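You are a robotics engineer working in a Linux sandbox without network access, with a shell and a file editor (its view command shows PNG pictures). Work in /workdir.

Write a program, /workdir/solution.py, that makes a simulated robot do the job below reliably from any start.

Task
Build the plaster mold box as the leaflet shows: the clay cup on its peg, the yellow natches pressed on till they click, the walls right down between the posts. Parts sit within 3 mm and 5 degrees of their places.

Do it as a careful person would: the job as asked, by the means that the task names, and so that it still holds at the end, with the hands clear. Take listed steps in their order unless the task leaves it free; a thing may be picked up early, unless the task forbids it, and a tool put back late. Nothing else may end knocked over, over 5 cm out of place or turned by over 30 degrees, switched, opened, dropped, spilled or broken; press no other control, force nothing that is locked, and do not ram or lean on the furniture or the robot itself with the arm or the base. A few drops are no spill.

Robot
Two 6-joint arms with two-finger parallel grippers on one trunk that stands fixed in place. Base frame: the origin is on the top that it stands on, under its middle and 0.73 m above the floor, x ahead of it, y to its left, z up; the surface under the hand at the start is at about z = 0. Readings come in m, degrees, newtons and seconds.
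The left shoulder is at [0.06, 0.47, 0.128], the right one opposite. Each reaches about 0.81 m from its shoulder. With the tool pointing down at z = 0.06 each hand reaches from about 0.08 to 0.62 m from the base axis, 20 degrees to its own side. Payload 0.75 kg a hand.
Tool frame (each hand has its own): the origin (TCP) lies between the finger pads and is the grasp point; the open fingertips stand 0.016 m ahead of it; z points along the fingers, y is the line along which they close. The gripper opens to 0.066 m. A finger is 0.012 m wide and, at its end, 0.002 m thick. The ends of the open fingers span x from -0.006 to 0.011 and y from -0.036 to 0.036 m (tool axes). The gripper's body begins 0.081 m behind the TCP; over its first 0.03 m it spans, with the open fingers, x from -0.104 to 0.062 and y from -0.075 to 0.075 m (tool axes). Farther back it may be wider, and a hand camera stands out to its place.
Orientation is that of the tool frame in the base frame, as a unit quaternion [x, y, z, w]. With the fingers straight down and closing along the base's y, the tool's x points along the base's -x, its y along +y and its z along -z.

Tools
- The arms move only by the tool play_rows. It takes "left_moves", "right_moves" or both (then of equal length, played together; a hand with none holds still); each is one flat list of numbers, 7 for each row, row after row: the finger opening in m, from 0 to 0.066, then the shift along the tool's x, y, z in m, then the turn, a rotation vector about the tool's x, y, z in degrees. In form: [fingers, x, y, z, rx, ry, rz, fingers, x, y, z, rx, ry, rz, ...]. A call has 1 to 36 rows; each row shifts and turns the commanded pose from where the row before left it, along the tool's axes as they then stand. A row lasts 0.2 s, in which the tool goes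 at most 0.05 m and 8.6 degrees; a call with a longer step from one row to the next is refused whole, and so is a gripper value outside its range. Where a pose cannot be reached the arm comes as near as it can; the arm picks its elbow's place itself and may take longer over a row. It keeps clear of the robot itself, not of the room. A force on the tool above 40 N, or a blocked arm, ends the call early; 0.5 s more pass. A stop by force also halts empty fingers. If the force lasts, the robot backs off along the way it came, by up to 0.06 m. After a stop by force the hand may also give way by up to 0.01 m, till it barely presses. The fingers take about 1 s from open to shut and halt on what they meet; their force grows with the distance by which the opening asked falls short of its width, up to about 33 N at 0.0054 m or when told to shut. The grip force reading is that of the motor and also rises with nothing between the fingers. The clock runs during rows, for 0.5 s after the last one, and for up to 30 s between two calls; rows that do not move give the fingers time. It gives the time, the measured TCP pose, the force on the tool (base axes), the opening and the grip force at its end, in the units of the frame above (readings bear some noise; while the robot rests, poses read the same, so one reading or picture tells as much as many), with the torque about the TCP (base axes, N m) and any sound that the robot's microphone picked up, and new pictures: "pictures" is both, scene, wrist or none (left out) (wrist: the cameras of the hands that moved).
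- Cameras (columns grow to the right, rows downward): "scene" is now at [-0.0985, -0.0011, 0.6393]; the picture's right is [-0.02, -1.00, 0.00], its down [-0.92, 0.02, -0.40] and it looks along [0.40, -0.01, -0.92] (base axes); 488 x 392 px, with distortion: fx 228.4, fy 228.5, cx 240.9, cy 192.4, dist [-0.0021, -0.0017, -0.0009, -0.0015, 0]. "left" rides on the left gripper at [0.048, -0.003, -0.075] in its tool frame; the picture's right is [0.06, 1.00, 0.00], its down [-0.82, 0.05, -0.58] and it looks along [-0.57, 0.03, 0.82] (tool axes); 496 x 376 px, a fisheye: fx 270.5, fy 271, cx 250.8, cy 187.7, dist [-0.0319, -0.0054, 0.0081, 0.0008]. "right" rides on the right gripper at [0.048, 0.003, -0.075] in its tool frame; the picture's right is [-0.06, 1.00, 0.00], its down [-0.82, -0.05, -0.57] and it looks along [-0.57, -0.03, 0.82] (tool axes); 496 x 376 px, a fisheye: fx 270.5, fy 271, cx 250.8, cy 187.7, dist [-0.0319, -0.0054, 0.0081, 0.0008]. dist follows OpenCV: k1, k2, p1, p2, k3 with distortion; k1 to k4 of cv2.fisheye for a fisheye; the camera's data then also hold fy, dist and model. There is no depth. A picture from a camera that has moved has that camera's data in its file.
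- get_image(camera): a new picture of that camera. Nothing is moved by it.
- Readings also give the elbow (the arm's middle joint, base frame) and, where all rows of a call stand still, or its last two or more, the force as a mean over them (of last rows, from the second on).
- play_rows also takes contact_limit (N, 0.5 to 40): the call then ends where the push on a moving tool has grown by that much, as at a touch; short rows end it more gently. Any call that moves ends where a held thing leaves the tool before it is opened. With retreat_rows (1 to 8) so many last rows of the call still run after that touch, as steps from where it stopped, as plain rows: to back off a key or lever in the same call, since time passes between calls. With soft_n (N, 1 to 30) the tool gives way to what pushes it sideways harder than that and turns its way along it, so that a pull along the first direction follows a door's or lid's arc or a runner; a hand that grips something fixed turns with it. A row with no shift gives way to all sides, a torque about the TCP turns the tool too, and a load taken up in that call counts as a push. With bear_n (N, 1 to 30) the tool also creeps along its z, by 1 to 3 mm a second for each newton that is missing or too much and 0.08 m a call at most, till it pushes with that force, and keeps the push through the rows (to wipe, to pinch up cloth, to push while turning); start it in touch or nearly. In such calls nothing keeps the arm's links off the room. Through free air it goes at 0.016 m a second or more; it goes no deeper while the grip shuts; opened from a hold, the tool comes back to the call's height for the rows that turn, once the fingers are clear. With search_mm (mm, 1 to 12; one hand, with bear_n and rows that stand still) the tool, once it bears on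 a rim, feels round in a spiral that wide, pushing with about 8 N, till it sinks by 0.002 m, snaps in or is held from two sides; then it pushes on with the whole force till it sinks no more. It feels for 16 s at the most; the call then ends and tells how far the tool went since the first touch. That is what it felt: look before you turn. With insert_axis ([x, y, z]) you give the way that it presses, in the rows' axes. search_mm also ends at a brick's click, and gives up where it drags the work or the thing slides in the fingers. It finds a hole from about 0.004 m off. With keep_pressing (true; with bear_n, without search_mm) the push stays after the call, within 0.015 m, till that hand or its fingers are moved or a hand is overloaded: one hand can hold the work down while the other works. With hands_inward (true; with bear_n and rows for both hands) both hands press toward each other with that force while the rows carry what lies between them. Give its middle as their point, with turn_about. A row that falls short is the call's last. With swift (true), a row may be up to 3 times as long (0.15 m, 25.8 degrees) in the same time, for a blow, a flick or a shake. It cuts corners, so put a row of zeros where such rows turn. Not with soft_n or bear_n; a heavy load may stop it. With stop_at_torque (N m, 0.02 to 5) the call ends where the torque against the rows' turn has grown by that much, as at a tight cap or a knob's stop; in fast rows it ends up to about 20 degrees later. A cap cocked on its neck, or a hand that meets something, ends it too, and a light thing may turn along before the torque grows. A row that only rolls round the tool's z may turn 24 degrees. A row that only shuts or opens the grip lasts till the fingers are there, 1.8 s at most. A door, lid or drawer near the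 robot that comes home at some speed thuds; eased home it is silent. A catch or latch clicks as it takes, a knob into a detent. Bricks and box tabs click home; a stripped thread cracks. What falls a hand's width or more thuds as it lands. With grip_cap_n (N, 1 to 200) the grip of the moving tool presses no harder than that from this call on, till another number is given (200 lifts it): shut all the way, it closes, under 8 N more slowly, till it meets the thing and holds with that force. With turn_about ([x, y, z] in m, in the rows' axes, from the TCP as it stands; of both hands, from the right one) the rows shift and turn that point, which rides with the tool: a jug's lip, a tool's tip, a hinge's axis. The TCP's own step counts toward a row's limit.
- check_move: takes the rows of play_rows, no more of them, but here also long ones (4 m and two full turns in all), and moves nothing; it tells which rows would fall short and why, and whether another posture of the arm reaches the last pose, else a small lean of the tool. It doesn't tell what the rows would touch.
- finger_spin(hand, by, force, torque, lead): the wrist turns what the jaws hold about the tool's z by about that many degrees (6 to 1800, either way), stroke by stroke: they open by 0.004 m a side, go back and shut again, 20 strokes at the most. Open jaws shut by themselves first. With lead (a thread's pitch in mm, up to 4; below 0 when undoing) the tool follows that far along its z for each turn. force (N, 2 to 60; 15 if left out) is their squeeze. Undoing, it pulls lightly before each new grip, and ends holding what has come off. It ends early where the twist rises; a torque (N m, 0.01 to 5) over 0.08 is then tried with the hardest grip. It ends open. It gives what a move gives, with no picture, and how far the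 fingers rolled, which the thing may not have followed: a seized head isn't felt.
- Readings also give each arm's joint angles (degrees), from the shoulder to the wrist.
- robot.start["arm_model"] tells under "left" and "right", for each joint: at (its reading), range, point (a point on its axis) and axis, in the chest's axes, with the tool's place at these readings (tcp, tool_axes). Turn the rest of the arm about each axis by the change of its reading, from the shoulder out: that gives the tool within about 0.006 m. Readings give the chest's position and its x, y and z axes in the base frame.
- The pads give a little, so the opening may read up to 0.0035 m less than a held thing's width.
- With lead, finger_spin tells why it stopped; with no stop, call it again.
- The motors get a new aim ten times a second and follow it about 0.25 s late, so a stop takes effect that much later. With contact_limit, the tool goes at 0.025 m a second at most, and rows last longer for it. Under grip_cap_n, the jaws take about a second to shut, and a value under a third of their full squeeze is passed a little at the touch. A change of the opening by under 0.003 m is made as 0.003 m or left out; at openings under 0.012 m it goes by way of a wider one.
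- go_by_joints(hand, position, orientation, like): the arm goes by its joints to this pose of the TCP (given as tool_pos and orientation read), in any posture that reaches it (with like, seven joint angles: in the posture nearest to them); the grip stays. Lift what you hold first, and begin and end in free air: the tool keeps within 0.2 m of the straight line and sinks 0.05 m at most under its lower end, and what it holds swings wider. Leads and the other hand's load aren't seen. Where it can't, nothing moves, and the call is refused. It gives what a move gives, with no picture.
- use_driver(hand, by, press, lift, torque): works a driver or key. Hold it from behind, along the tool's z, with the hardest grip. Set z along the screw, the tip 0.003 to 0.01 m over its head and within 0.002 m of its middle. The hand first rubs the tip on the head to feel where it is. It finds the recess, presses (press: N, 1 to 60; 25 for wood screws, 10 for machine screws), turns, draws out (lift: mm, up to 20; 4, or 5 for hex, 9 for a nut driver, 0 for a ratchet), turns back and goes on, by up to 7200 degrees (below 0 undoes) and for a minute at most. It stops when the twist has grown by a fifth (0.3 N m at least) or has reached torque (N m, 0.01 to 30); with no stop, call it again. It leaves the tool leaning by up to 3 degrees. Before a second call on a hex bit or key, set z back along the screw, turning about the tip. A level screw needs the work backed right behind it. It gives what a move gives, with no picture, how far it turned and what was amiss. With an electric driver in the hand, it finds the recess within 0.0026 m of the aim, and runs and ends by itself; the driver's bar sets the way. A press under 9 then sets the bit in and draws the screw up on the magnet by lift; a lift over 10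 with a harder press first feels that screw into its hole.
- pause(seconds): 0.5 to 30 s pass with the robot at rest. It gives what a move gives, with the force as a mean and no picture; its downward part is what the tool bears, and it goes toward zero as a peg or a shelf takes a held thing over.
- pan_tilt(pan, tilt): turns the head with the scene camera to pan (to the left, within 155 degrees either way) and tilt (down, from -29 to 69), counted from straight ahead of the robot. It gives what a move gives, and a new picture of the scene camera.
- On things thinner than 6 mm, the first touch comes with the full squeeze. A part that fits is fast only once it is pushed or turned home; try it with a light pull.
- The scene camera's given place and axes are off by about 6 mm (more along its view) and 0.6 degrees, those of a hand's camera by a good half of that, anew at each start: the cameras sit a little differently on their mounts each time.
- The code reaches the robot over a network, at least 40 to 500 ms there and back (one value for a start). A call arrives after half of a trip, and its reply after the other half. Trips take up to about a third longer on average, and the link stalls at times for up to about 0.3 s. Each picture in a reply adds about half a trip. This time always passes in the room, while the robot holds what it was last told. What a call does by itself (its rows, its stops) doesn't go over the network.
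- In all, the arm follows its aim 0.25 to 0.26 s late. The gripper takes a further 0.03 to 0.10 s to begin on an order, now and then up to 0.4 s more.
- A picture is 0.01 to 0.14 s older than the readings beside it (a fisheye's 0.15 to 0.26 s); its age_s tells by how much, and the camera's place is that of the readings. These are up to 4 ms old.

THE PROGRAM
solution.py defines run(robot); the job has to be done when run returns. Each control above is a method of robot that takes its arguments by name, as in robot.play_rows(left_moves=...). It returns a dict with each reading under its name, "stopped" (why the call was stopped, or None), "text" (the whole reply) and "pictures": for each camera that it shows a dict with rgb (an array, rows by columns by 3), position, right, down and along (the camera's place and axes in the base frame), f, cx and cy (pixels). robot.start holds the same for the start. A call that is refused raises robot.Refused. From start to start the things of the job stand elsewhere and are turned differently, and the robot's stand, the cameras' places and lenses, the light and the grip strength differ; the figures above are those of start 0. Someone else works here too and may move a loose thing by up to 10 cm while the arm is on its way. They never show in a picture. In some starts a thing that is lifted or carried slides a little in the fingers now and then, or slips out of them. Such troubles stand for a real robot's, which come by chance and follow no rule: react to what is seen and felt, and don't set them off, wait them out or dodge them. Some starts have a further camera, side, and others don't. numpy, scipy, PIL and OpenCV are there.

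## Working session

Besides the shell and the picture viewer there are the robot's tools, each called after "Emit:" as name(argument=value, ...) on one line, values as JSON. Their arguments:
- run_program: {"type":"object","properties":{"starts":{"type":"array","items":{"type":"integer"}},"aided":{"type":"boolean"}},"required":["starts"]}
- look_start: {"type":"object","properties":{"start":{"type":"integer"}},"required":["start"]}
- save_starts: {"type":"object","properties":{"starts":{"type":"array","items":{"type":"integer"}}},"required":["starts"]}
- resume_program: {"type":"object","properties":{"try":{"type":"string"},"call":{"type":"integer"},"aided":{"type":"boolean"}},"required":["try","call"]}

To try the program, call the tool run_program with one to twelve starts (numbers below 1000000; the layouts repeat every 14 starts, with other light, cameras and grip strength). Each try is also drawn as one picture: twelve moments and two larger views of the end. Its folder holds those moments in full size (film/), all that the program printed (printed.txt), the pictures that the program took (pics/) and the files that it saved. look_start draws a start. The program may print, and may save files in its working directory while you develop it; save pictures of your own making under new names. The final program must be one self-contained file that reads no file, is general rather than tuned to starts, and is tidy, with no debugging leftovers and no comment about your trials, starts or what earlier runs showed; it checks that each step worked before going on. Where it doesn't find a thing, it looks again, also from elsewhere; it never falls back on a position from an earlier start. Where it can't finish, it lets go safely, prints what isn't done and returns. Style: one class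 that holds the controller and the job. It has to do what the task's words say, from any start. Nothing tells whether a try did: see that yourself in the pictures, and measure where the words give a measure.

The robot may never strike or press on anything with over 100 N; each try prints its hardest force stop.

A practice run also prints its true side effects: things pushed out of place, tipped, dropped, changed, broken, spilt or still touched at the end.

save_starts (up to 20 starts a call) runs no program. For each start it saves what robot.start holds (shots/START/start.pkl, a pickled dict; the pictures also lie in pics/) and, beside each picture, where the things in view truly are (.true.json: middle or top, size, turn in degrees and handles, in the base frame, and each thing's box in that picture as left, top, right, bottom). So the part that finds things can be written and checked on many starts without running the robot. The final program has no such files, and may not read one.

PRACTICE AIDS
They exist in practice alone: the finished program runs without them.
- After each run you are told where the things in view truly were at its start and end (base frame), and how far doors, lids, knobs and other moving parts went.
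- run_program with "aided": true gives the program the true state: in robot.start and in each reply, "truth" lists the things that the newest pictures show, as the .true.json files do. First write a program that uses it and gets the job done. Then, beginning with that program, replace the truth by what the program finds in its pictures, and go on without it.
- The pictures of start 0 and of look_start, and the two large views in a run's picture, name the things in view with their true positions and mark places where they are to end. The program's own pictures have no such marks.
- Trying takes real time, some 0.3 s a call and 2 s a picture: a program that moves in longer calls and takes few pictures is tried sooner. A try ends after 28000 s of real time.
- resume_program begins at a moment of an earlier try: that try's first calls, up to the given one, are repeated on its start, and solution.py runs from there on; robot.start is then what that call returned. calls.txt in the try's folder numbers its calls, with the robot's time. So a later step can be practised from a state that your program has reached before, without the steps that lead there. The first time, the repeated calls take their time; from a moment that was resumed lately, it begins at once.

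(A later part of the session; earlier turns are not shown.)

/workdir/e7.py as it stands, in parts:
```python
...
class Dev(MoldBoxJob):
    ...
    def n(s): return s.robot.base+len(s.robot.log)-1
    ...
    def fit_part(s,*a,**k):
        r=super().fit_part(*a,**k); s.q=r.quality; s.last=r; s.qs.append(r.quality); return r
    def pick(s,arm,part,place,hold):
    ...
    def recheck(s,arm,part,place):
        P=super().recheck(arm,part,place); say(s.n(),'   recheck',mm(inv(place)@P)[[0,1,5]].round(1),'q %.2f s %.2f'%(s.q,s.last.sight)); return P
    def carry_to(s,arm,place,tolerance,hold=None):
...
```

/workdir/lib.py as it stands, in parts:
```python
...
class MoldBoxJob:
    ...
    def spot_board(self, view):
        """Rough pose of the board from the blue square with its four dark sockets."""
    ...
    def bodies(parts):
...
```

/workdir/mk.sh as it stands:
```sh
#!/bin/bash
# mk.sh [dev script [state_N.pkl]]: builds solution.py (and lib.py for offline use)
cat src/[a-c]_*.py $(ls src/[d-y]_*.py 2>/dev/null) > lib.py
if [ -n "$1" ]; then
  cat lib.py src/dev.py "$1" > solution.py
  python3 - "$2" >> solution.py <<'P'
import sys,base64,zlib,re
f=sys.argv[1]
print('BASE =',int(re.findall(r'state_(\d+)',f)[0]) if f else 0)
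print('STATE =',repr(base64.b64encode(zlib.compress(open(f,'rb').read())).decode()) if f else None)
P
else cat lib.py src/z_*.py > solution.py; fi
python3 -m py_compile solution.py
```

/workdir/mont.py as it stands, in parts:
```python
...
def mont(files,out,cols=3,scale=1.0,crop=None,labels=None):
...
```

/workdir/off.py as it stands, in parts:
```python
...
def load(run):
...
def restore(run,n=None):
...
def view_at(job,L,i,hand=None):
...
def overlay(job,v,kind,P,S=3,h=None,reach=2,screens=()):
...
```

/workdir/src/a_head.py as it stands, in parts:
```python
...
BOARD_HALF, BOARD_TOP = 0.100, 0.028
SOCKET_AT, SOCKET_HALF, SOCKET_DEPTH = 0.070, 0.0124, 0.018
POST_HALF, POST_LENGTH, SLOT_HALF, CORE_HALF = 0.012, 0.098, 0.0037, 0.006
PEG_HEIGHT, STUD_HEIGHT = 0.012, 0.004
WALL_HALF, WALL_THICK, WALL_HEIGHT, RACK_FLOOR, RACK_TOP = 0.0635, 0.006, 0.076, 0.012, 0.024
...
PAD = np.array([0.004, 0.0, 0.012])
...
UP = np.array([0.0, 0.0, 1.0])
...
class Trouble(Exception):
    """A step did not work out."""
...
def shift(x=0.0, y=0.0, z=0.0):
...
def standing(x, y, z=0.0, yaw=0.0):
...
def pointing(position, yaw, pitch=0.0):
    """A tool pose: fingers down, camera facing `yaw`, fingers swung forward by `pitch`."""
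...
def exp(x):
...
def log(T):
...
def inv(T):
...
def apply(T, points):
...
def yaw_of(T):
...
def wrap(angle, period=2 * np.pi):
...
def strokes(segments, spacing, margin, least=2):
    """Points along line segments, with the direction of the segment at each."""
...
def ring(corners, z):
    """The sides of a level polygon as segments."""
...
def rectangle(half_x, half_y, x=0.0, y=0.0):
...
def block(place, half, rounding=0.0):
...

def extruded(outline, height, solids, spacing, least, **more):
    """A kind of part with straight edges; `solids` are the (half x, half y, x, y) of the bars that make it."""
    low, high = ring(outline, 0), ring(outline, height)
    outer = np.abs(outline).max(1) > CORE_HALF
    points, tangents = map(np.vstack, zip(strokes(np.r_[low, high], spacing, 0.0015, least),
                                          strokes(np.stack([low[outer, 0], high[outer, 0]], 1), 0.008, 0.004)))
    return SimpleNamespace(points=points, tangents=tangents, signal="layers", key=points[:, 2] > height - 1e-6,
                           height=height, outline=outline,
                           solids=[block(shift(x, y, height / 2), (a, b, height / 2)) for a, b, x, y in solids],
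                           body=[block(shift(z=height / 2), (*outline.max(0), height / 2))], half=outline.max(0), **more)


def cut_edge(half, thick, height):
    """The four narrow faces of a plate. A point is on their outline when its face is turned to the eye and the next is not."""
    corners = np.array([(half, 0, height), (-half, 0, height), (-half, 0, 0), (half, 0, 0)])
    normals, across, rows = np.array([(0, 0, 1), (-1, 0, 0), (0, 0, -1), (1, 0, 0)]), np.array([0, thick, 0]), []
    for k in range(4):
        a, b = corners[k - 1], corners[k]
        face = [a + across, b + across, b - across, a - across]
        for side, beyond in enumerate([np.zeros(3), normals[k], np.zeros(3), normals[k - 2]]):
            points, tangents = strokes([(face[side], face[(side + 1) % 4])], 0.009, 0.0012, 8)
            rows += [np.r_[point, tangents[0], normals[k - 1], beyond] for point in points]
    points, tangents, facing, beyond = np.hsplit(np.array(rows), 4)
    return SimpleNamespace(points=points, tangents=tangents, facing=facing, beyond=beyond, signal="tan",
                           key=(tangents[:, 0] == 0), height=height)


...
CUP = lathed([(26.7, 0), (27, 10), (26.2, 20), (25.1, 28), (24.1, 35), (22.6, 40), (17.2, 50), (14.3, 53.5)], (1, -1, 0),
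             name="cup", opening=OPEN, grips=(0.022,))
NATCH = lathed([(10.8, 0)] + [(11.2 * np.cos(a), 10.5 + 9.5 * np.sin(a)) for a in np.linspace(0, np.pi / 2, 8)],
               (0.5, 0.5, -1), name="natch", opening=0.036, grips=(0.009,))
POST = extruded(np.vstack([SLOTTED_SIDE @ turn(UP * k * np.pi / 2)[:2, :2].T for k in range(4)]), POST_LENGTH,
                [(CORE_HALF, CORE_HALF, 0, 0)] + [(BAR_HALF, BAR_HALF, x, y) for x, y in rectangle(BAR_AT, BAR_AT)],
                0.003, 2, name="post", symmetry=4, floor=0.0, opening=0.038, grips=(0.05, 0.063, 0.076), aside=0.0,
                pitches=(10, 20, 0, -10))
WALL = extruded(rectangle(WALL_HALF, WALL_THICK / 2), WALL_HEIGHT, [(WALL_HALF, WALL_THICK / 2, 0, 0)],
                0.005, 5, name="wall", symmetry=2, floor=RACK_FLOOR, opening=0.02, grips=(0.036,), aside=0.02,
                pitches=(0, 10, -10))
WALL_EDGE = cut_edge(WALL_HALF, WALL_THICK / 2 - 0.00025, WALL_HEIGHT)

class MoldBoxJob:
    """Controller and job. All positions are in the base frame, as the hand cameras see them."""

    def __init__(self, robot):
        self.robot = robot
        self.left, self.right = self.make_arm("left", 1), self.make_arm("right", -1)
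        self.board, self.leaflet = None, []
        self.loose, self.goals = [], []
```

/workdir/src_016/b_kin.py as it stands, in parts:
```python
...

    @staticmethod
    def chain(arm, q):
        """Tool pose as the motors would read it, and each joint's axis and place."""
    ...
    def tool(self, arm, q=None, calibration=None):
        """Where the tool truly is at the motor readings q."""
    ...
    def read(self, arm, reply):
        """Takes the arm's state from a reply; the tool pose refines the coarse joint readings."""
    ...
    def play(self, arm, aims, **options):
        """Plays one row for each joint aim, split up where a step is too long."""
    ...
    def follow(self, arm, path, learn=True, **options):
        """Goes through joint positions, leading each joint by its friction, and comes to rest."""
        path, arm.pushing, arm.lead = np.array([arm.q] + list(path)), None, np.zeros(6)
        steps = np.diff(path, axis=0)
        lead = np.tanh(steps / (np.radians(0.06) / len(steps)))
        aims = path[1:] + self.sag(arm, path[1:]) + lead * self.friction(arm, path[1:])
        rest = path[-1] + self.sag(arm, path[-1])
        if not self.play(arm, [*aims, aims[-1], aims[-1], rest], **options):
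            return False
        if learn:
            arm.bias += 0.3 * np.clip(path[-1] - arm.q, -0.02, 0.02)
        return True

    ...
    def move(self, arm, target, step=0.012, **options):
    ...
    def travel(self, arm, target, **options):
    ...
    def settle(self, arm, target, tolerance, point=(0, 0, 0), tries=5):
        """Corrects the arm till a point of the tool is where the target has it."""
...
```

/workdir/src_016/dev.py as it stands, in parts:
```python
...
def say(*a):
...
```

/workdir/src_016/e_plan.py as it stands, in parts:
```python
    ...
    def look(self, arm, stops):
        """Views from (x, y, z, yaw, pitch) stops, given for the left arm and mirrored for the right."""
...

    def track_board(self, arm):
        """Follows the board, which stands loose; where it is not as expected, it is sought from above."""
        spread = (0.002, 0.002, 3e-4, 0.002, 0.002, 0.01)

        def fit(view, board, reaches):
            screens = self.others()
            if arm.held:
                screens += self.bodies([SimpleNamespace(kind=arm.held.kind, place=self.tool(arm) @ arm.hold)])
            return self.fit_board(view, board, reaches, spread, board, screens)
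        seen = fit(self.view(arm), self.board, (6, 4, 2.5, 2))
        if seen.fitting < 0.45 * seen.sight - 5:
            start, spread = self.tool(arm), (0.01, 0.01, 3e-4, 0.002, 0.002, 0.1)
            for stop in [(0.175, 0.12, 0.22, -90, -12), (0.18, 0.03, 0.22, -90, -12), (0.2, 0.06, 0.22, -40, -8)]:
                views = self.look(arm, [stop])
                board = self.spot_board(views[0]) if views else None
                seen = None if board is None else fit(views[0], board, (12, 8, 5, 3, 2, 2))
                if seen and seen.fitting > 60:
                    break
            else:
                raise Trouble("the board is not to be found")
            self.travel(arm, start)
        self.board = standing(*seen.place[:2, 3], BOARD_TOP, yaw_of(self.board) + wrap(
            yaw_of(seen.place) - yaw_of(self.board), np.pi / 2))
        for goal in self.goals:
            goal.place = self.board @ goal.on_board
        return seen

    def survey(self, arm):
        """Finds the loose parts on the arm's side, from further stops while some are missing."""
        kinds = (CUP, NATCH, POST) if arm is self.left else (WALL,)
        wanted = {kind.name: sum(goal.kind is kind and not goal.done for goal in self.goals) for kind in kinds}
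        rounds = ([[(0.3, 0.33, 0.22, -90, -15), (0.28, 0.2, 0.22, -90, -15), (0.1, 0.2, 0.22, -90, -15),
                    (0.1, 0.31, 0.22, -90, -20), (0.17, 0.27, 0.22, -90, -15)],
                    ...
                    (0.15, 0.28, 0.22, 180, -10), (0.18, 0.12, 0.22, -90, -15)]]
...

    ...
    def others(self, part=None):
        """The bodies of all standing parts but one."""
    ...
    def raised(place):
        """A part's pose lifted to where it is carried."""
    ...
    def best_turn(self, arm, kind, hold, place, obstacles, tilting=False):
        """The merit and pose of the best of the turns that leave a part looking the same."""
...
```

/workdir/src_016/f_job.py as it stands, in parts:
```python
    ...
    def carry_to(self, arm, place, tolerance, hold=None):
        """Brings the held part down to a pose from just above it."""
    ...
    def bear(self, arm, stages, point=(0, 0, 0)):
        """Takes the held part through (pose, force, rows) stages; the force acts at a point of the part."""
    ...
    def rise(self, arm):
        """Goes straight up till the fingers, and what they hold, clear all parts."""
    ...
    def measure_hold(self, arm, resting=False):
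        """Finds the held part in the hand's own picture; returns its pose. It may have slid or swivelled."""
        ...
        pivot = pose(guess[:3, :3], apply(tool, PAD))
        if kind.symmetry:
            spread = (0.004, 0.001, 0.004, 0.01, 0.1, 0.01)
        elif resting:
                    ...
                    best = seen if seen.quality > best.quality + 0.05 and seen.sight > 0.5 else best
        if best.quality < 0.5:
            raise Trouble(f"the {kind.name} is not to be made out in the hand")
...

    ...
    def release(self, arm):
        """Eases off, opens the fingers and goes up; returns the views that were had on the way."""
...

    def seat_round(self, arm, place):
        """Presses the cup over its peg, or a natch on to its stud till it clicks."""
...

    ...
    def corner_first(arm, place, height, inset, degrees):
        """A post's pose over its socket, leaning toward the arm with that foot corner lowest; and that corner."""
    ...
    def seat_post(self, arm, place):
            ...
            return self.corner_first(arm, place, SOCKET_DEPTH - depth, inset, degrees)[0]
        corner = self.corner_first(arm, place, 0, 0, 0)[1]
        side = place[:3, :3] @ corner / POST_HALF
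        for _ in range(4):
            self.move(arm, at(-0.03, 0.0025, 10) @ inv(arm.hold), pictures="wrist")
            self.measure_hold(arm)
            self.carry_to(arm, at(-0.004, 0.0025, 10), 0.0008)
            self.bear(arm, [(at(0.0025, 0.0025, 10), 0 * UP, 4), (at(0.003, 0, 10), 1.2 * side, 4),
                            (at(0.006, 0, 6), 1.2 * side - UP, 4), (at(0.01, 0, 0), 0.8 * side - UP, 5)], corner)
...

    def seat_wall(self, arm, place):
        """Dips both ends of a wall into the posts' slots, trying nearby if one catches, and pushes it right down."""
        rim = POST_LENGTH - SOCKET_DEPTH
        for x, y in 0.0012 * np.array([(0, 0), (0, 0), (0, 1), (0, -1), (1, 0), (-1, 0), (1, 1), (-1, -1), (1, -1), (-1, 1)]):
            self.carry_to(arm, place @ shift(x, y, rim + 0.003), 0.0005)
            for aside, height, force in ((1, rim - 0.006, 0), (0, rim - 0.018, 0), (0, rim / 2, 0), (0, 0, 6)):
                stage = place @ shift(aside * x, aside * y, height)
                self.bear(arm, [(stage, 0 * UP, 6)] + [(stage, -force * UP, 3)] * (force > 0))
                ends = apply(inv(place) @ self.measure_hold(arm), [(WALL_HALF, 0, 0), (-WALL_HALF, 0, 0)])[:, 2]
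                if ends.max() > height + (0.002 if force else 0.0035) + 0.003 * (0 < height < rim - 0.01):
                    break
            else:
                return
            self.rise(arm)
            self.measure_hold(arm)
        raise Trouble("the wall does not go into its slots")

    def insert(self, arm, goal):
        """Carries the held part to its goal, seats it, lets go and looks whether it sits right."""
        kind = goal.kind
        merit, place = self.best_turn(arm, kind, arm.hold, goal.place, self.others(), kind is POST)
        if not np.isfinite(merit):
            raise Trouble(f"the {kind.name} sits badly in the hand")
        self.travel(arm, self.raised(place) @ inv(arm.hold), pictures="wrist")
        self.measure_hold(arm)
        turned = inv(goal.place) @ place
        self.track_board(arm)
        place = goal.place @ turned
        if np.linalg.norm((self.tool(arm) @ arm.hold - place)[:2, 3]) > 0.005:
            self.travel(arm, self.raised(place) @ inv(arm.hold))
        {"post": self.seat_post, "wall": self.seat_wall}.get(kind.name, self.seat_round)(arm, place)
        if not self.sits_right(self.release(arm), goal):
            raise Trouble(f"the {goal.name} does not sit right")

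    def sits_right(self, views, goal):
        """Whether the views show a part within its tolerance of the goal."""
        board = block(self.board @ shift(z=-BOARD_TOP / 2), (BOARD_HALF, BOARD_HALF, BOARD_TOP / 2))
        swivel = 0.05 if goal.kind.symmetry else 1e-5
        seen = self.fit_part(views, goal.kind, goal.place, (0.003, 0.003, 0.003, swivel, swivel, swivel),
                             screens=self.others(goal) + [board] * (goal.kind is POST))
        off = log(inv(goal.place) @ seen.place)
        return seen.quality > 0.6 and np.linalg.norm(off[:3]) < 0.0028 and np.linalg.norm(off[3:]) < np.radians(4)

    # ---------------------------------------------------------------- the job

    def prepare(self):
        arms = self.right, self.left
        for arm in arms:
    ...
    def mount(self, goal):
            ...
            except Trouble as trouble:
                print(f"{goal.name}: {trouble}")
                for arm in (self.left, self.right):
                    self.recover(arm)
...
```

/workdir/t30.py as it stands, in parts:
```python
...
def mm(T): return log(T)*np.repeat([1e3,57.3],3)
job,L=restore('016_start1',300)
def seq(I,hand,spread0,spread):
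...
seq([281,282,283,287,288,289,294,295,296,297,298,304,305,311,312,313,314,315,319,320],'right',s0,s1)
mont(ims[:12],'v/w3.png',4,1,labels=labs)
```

```bash
cd /workdir && python3 - <<'E'
def sub(p,a,b,c=1):
    s=open(p).read(); assert a in s,(p,a); open(p,'w').write(s.replace(a,b) if c==0 else s.replace(a,b,c))
def between(p,a,b,new):
    s=open(p).read(); i=s.index(a); j=s.index(b,i) if b else len(s); open(p,'w').write(s[:i]+new+s[j:])
sub('src/a_head.py','''

class MoldBoxJob:''','''POST_TOPS = outlined(*strokes(np.vstack([ring(POST.outline + at, POST_LENGTH - SOCKET_DEPTH)
                                         for at in rectangle(SOCKET_AT, SOCKET_AT)]), 0.003, 0.0015), [])


class MoldBoxJob:''')
between('src/a_head.py','def extruded(','def cut_edge','''def outlined(points, tangents, solids, **more):
    """A model of straight edges, which its solids may hide; those at the top are key."""
    height = points[:, 2].max()
    return SimpleNamespace(points=points, tangents=tangents, solids=solids, signal="layers", height=height,
                           key=points[:, 2] > height - 1e-6, **more)


def extruded(outline, height, bars, spacing, least, **more):
    """A kind of part with straight edges, made of upright bars (half x, half y, x, y)."""
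    low, high = ring(outline, 0), ring(outline, height)
    outer = np.abs(outline).max(1) > CORE_HALF
    points, tangents = map(np.vstack, zip(strokes(np.r_[low, high], spacing, 0.0015, least),
                                          strokes(np.stack([low[outer, 0], high[outer, 0]], 1), 0.008, 0.004)))
    solids = [block(shift(x, y, height / 2), (a, b, height / 2)) for a, b, x, y in bars]
    return outlined(points, tangents, solids, outline=outline, half=outline.max(0),
                    body=[block(shift(z=height / 2), (*outline.max(0), height / 2))], **more)


''')
sub('src/b_kin.py','''        if not self.play(arm, [*aims, aims[-1], aims[-1], rest], **options):''','''        if not self.play(arm, [*aims, aims[-1], aims[-1]] + [rest] * (3 if "pictures" in options else 1), **options):''')
between('src/e_plan.py','    def track_board(','    def survey(','''    def screens(self, arm):
        """What may hide the board from a hand's camera: the standing parts and the one in the hand."""
        held = [SimpleNamespace(kind=arm.held.kind, place=self.tool(arm) @ arm.hold)] if arm.held else []
        return self.others() + self.bodies(held)

    def put_board(self, place):
        yaw = yaw_of(self.board) + wrap(yaw_of(place) - yaw_of(self.board), np.pi / 2)
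        self.board = standing(*place[:2, 3], BOARD_TOP, yaw)
        for goal in self.goals:
            goal.place = self.board @ goal.on_board

    def locate_board(self, view):
        """The board's pose in a view, by the tops of the posts once they stand; None unless it is about as expected."""
        spread = (0.002, 0.002, 3e-4, 0.002, 0.002, 0.01)
        if all(goal.done for goal in self.goals if goal.kind is POST):
            screens = self.screens(view.arm)[len(self.others()):]
            seen = self.fit_part([view], POST_TOPS, self.board, spread, (8, 5, 3, 2, 2), screens=screens)
            return seen.place if seen.quality > 0.55 and seen.sight > 0.15 else None
        seen = self.fit_board(view, self.board, (6, 4, 2.5, 2), spread, self.board, self.screens(view.arm))
        return seen.place if seen.fitting > max(0.45 * seen.sight - 5, 10) else None

    def track_board(self, arm):
        """Follows the board, which stands loose; tells whether the hand's camera has seen it."""
        place = self.locate_board(self.view(arm))
        if place is not None:
            self.put_board(place)
        return place is not None

    def find_board(self, arm):
        """Seeks the board from above."""
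        for stop in [(0.175, 0.12, 0.22, -90, -12), (0.18, 0.03, 0.22, -90, -12), (0.2, 0.06, 0.22, -40, -8)]:
            for view in self.look(arm, [stop]):
                for board in (self.board, self.spot_board(view)):
                    if board is not None:
                        seen = self.fit_board(view, board, (12, 8, 5, 3, 2, 2), (0.01, 0.01, 3e-4, 0.002, 0.002, 0.1),
                                              board, self.screens(arm))
                        if seen.fitting > max(0.45 * seen.sight, 40):
                            return self.put_board(seen.place)
        raise Trouble("the board is not to be found")

''')
p='src/f_job.py'
between(p,'        if kind.symmetry:\n            spread','        if best.quality < 0.5:','''        model, screens = kind, []
        if kind is WALL:
            model, spread = WALL_EDGE, (0.002, 0.001, 0.002, 0.01, 0.01, 0.01) if resting else (4e-4, 3e-4, 0.002, 0.004, 0.06, 0.004)
            screens = [block(goal.place @ bar.place, bar.half) for goal in self.goals if goal.kind is POST for bar in POST.solids]
        elif kind is POST:
            spread = (0.004, 0.001, 0.004, 0.01, 0.1, 0.01)
        else:
            screens = self.others()
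            spread = (0.003, 0.002, 1e-5, 1e-5, 1e-5, 1e-5) if resting else (1e-4, 1e-4, 0.004, 1e-5, 0.1 if kind is CUP else 1e-5, 1e-5)
        best = self.fit_part([view], model, guess, spread, (8, 5, 3, 2, 2), pivot, screens)
        if best.quality < (0.85 if kind is POST else 0.7) and not resting:
            least = 0.15 if kind is WALL else 0.5
            for drop in np.arange(-0.006, 0.8 * kind.height, 0.006):
                for swivel in np.radians((0,) if kind is NATCH else (0, -7, 7, -14, 14, -21, 21)):
                    start = pivot @ exp(np.array([0, 0, 0, 0, swivel, 0])) @ shift(z=-drop) @ inv(pivot) @ guess
                    seen = self.fit_part([view], model, start, spread, (14, 9, 5, 3, 2, 2), pivot, screens)
                    best = seen if seen.quality > best.quality + 0.05 and seen.sight > least else best
''')
between(p,'    def seat_round(','    @staticmethod\n    def corner_first','''    def hover(self, arm, place, above):
        """Holds the part at a pose counted from its place, corrected by pictures. Returns the place as last seen."""
        on_board = inv(self.board) @ place
        self.carry_to(arm, place @ above, 0.001)
        for _ in range(3):
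            self.play(arm, [arm.aim] * 2, pictures="wrist")
            seen = self.measure_hold(arm)
            self.track_board(arm)
            place = self.board @ on_board
            off = log(inv(place @ above) @ seen)
            if np.linalg.norm(off * (1, 1, 0.3, 0.02, 0.02, 0.06)) < 0.0008:
                break
            self.move(arm, place @ above @ inv(arm.hold))
            self.settle(arm, place @ above @ inv(arm.hold), 0.0005, arm.hold[:3, 3])
            if np.linalg.norm(off[:3]) < 0.002:
                break
        return place

    def seat_round(self, arm, place):
        """Presses the cup over its peg, or a natch on to its stud till it clicks."""
        kind = arm.held.kind
        pin, force = (PEG_HEIGHT, 6) if kind is CUP else (STUD_HEIGHT, 24)
        for attempt in range(5):
            place = self.hover(arm, place, shift(z=pin + 0.003))
            arm.heard = ""
            if attempt % 2 == 0:
                self.bear(arm, [(place, -2 * UP, 6), (place, -force * UP, 8)])
            else:
                down = inv(self.tool(arm))[:3, :3] @ -UP
                self.read(arm, self.robot.play_rows(**{arm.name + "_moves": [0.0] * 21}, bear_n=max(force, 10),
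                                                    search_mm=4, insert_axis=down.tolist(), pictures="wrist"))
                arm.aim, arm.anchored, arm.pushing = arm.q, False, None
            if "snap" in arm.heard if kind is NATCH else self.measure_hold(arm)[2, 3] < place[2, 3] + 0.003:
                return
            self.rise(arm)
            self.measure_hold(arm)
        raise Trouble(f"the {kind.name} does not go on")

''')
between(p,'        corner = self.corner_first(arm, place, 0, 0, 0)[1]','            self.bear(arm, [(at(0.0025','''        corner = self.corner_first(arm, place, 0, 0, 0)[1]
        side = place[:3, :3] @ corner / POST_HALF
        for _ in range(4):
            self.move(arm, at(-0.03, 0.0025, 10) @ inv(arm.hold), pictures="wrist")
            self.measure_hold(arm)
            place = self.hover(arm, place, inv(place) @ at(-0.004, 0.0025, 10))
''')
between(p,'    def seat_wall(','    def sits_right','''    def seat_wall(self, arm, place):
        """Dips both ends of a wall into the posts' slots, trying nearby if one catches, and pushes it right down."""
        rim = POST_LENGTH - SOCKET_DEPTH
        for x, y in 0.001 * np.array([(0, 0), (0, 0), (0, 1), (0, -1), (1, 0), (-1, 0), (1, 1), (-1, -1), (1, -1), (-1, 1)]):
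            place = self.hover(arm, place, shift(x, y, rim + 0.003))
            for stage in (shift(x, y, rim - 0.006), shift(z=rim - 0.016)):
                self.bear(arm, [(place @ stage, 0 * UP, 6)])
                ends = apply(inv(place @ stage) @ self.measure_hold(arm), [(WALL_HALF, 0, 0), (-WALL_HALF, 0, 0)])
                if ends[:, 2].max() > 0.004:
                    break
            else:
                self.bear(arm, [(place @ shift(z=rim / 2), 0 * UP, 5), (place, 0 * UP, 6), (place, -6 * UP, 3)])
                if apply(self.tool(arm), arm.hold[:3, 3])[2] < place[2, 3] + 0.0025:
                    return
            self.rise(arm)
            self.measure_hold(arm)
        raise Trouble("the wall does not go into its slots")

    def insert(self, arm, goal):
        """Carries the held part to its goal, seats it, lets go and looks whether it sits right."""
        kind = goal.kind
        for _ in range(3):
            merit, place = self.best_turn(arm, kind, arm.hold, goal.place, self.others(), kind is POST)
            if not np.isfinite(merit):
                raise Trouble(f"the {kind.name} sits badly in the hand")
            turned = inv(goal.place) @ place
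            self.travel(arm, self.raised(place) @ inv(arm.hold), pictures="wrist")
            self.measure_hold(arm)
            if self.track_board(arm):
                break
            self.find_board(arm)
            if np.linalg.norm((goal.place - place)[:2, 3]) < 0.004:
                self.travel(arm, self.raised(goal.place @ turned) @ inv(arm.hold))
                break
        else:
            raise Trouble("the board does not stay in its place")
        {"post": self.seat_post, "wall": self.seat_wall}.get(kind.name, self.seat_round)(arm, goal.place @ turned)
        if not self.sits_right(self.release(arm), goal):
            raise Trouble(f"the {goal.name} does not sit right")

''')
between(p,'    def sits_right','    # ---------------------------------------------------------------- the job','''    def sits_right(self, views, goal):
        """Whether the views show a part in the goal's seat."""
        for view in views:
            seen = self.locate_board(view)
            view.camera = view.camera if seen is None else self.board @ inv(seen) @ view.camera
        board = block(self.board @ shift(z=-BOARD_TOP / 2), (BOARD_HALF, BOARD_HALF, BOARD_TOP / 2))
        swivel = 0.05 if goal.kind.symmetry else 1e-5
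        seen = self.fit_part(views, goal.kind, goal.place, (0.003, 0.003, 0.003, swivel, swivel, swivel),
                             screens=self.others(goal) + [board] * (goal.kind is POST))
        off = log(inv(goal.place) @ seen.place)
        return seen.quality > 0.55 and np.linalg.norm(off[:3]) < 0.003 and np.linalg.norm(off[3:]) < np.radians(5)

''')
p='e7.py'
between(p,'    def track_board','    def survey','''    def locate_board(s,view):
        P=super().locate_board(view)
        say(s.n(),'     board',None if P is None else mm(inv(s.board)@P).round(1),s.info); return P
    def fit_board(s,*a,**k):
        r=super().fit_board(*a,**k); s.info='%d/%d'%(r.fitting,r.sight); return r
''')
sub(p,"s.qs.append(r.quality); return r","s.qs.append(r.quality); s.info='q %.2f s %.2f'%(r.quality,r.sight); return r")
E
./mk.sh e7.py && cat > t32.py <<'E'
from off import *
from mont import mont
def mm(T): return log(T)*np.repeat([1e3,57.3],3)
job,L=restore('016_start1',186)
hold=shift(*PAD)@inv(pointing((-0.02,0,0.036),0,0)); ims=[];labs=[]
for i in (193,194,199,205,214,215,223,229,239,240,244,261,262,269,283,284,287,311,351):
    v=view_at(job,L,i); arm=v.arm; arm.held=SimpleNamespace(kind=WALL) if i not in (205,229,351) else None; arm.hold=hold
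    r=job.fit_part([v],POST_TOPS,job.board,(0.002, 0.002, 3e-4, 0.002, 0.002, 0.01),(8,5,3,2,2),screens=job.screens(arm)[len(job.others()):])
    b=job.fit_board(v,job.board,(6,4,2.5,2),(0.002, 0.002, 3e-4, 0.002, 0.002, 0.01),job.board,job.screens(arm))
    print(i,mm(inv(job.board)@r.place).round(1),'q %.2f s %.2f'%(r.quality,r.sight),mm(inv(job.board)@b.place).round(1))
    ims.append(overlay(job,v,POST_TOPS,r.place,screens=job.screens(arm)[len(job.others()):])); labs.append(str(i))
mont([ims[k] for k in (2,6,13,16)],'v/w3.png',4,1)
E
python3 t32.py
```

```text
193 [-0.5 -0.   0.3 -0.1  0.1  0. ] q 0.99 s 0.60 [-0.2 -0.4  0.1 -0.   0.  -0.1]
194 [-0.7 -0.   0.2 -0.1  0.1  0. ] q 0.98 s 0.60 [-0.2 -0.5  0.2 -0.   0.  -0.2]
199 [-0.9 -0.3  0.2 -0.1  0.   0.1] q 0.96 s 0.57 [-0.6 -0.5  0.  -0.   0.  -0.1]
205 [-0.6 -0.6  0.3 -0.   0.  -0.1] q 0.91 s 0.64 [-0.6 -0.5  0.1 -0.   0.  -0.1]
214 [-0.4  0.1 -0.3  0.  -0.1 -0. ] q 0.89 s 0.54 [ 0.1 -0.1 -0.4  0.1 -0.  -0.1]
215 [-0.2 -0.1 -0.2  0.  -0.1 -0. ] q 0.97 s 0.48 [ 0.5 -0.3 -0.4  0.1 -0.  -0.1]
223 [-0.  -0.1 -0.4  0.1 -0.1  0.1] q 0.81 s 0.59 [ 0.3 -0.1 -0.4  0.1 -0.   0. ]
229 [ 0.1 -0.3 -0.2  0.1 -0.2 -0.1] q 0.71 s 0.84 [ 0.7  0.  -0.5  0.1 -0.  -0.1]
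239 [-0.7 -0.3  0.2 -0.   0.1 -0.2] q 0.99 s 0.60 [-0.4 -0.3  0.1 -0.   0.  -0.1]
240 [-0.9 -0.3  0.3 -0.   0.1 -0.2] q 0.99 s 0.60 [-0.7 -0.2  0.2 -0.   0.  -0.1]
244 [-1.  -0.5  0.2 -0.   0.  -0.1] q 0.96 s 0.58 [-0.8 -0.4  0.   0.   0.  -0.1]
261 [ 0.2 -0.2  0.  -0.  -0.  -0.2] q 0.99 s 0.46 [ 0.5  0.2 -0.   0.   0.  -0.1]
262 [ 0.  -0.5  0.1 -0.  -0.  -0.1] q 0.99 s 0.46 [ 0.4 -0.2  0.  -0.  -0.  -0.1]
269 [-0.4 -0.5 -0.   0.  -0.  -0.2] q 1.00 s 0.45 [-0.  -0.2 -0.   0.   0.  -0.1]
283 [-1.2 -0.7 -0.2 -0.  -0.   0.1] q 1.00 s 0.59 [-1.  -0.5 -0.  -0.  -0.   0.1]
284 [-0.1 -0.7 -0.   0.  -0.1 -0. ] q 1.00 s 0.58 [ 0.2 -0.6 -0.1 -0.  -0.  -0.1]
287 [-0.5 -0.7 -0.2 -0.  -0.1 -0.1] q 0.95 s 0.58 [-0.1 -0.8 -0.1 -0.  -0.  -0.1]
311 [-0.7 -0.7 -0.6 -0.1 -0.   0.1] q 0.93 s 0.78 [-0.5 -0.5 -0.  -0.  -0.  -0.1]
351 [-0.2 -0.3  0.1 -0.1 -0.1 -0.1] q 0.99 s 0.76 [ 0.1  0.1 -0.1  0.  -0.  -0.2]
```

```bash
cd /workdir && python3 - <<'E'
def sub(p,a,b,c=1):
    s=open(p).read(); assert a in s,(p,a); open(p,'w').write(s.replace(a,b) if c==0 else s.replace(a,b,c))
sub('src/e_plan.py','''    def screens(self, arm):
        """What may hide the board from a hand's camera: the standing parts and the one in the hand."""
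        held = [SimpleNamespace(kind=arm.held.kind, place=self.tool(arm) @ arm.hold)] if arm.held else []
        return self.others() + self.bodies(held)
''','''    def load(self, arm):
        """The body of the part in the hand."""
        return self.bodies([SimpleNamespace(kind=arm.held.kind, place=self.tool(arm) @ arm.hold)] if arm.held else [])
''')
sub('src/e_plan.py','''            screens = self.screens(view.arm)[len(self.others()):]
            seen = self.fit_part([view], POST_TOPS, self.board, spread, (8, 5, 3, 2, 2), screens=screens)''','''            seen = self.fit_part([view], POST_TOPS, self.board, spread, (8, 5, 3, 2, 2), screens=self.load(view.arm))''')
sub('src/e_plan.py','self.board, self.screens(view.arm))','self.board, self.others() + self.load(view.arm))')
sub('src/e_plan.py','board, self.screens(arm))','board, self.others() + self.load(arm))')
sub('src/f_job.py','''                print(f"{goal.name}: {trouble}")
''','')
E
./mk.sh e7.py
```

```text
(no output)
```

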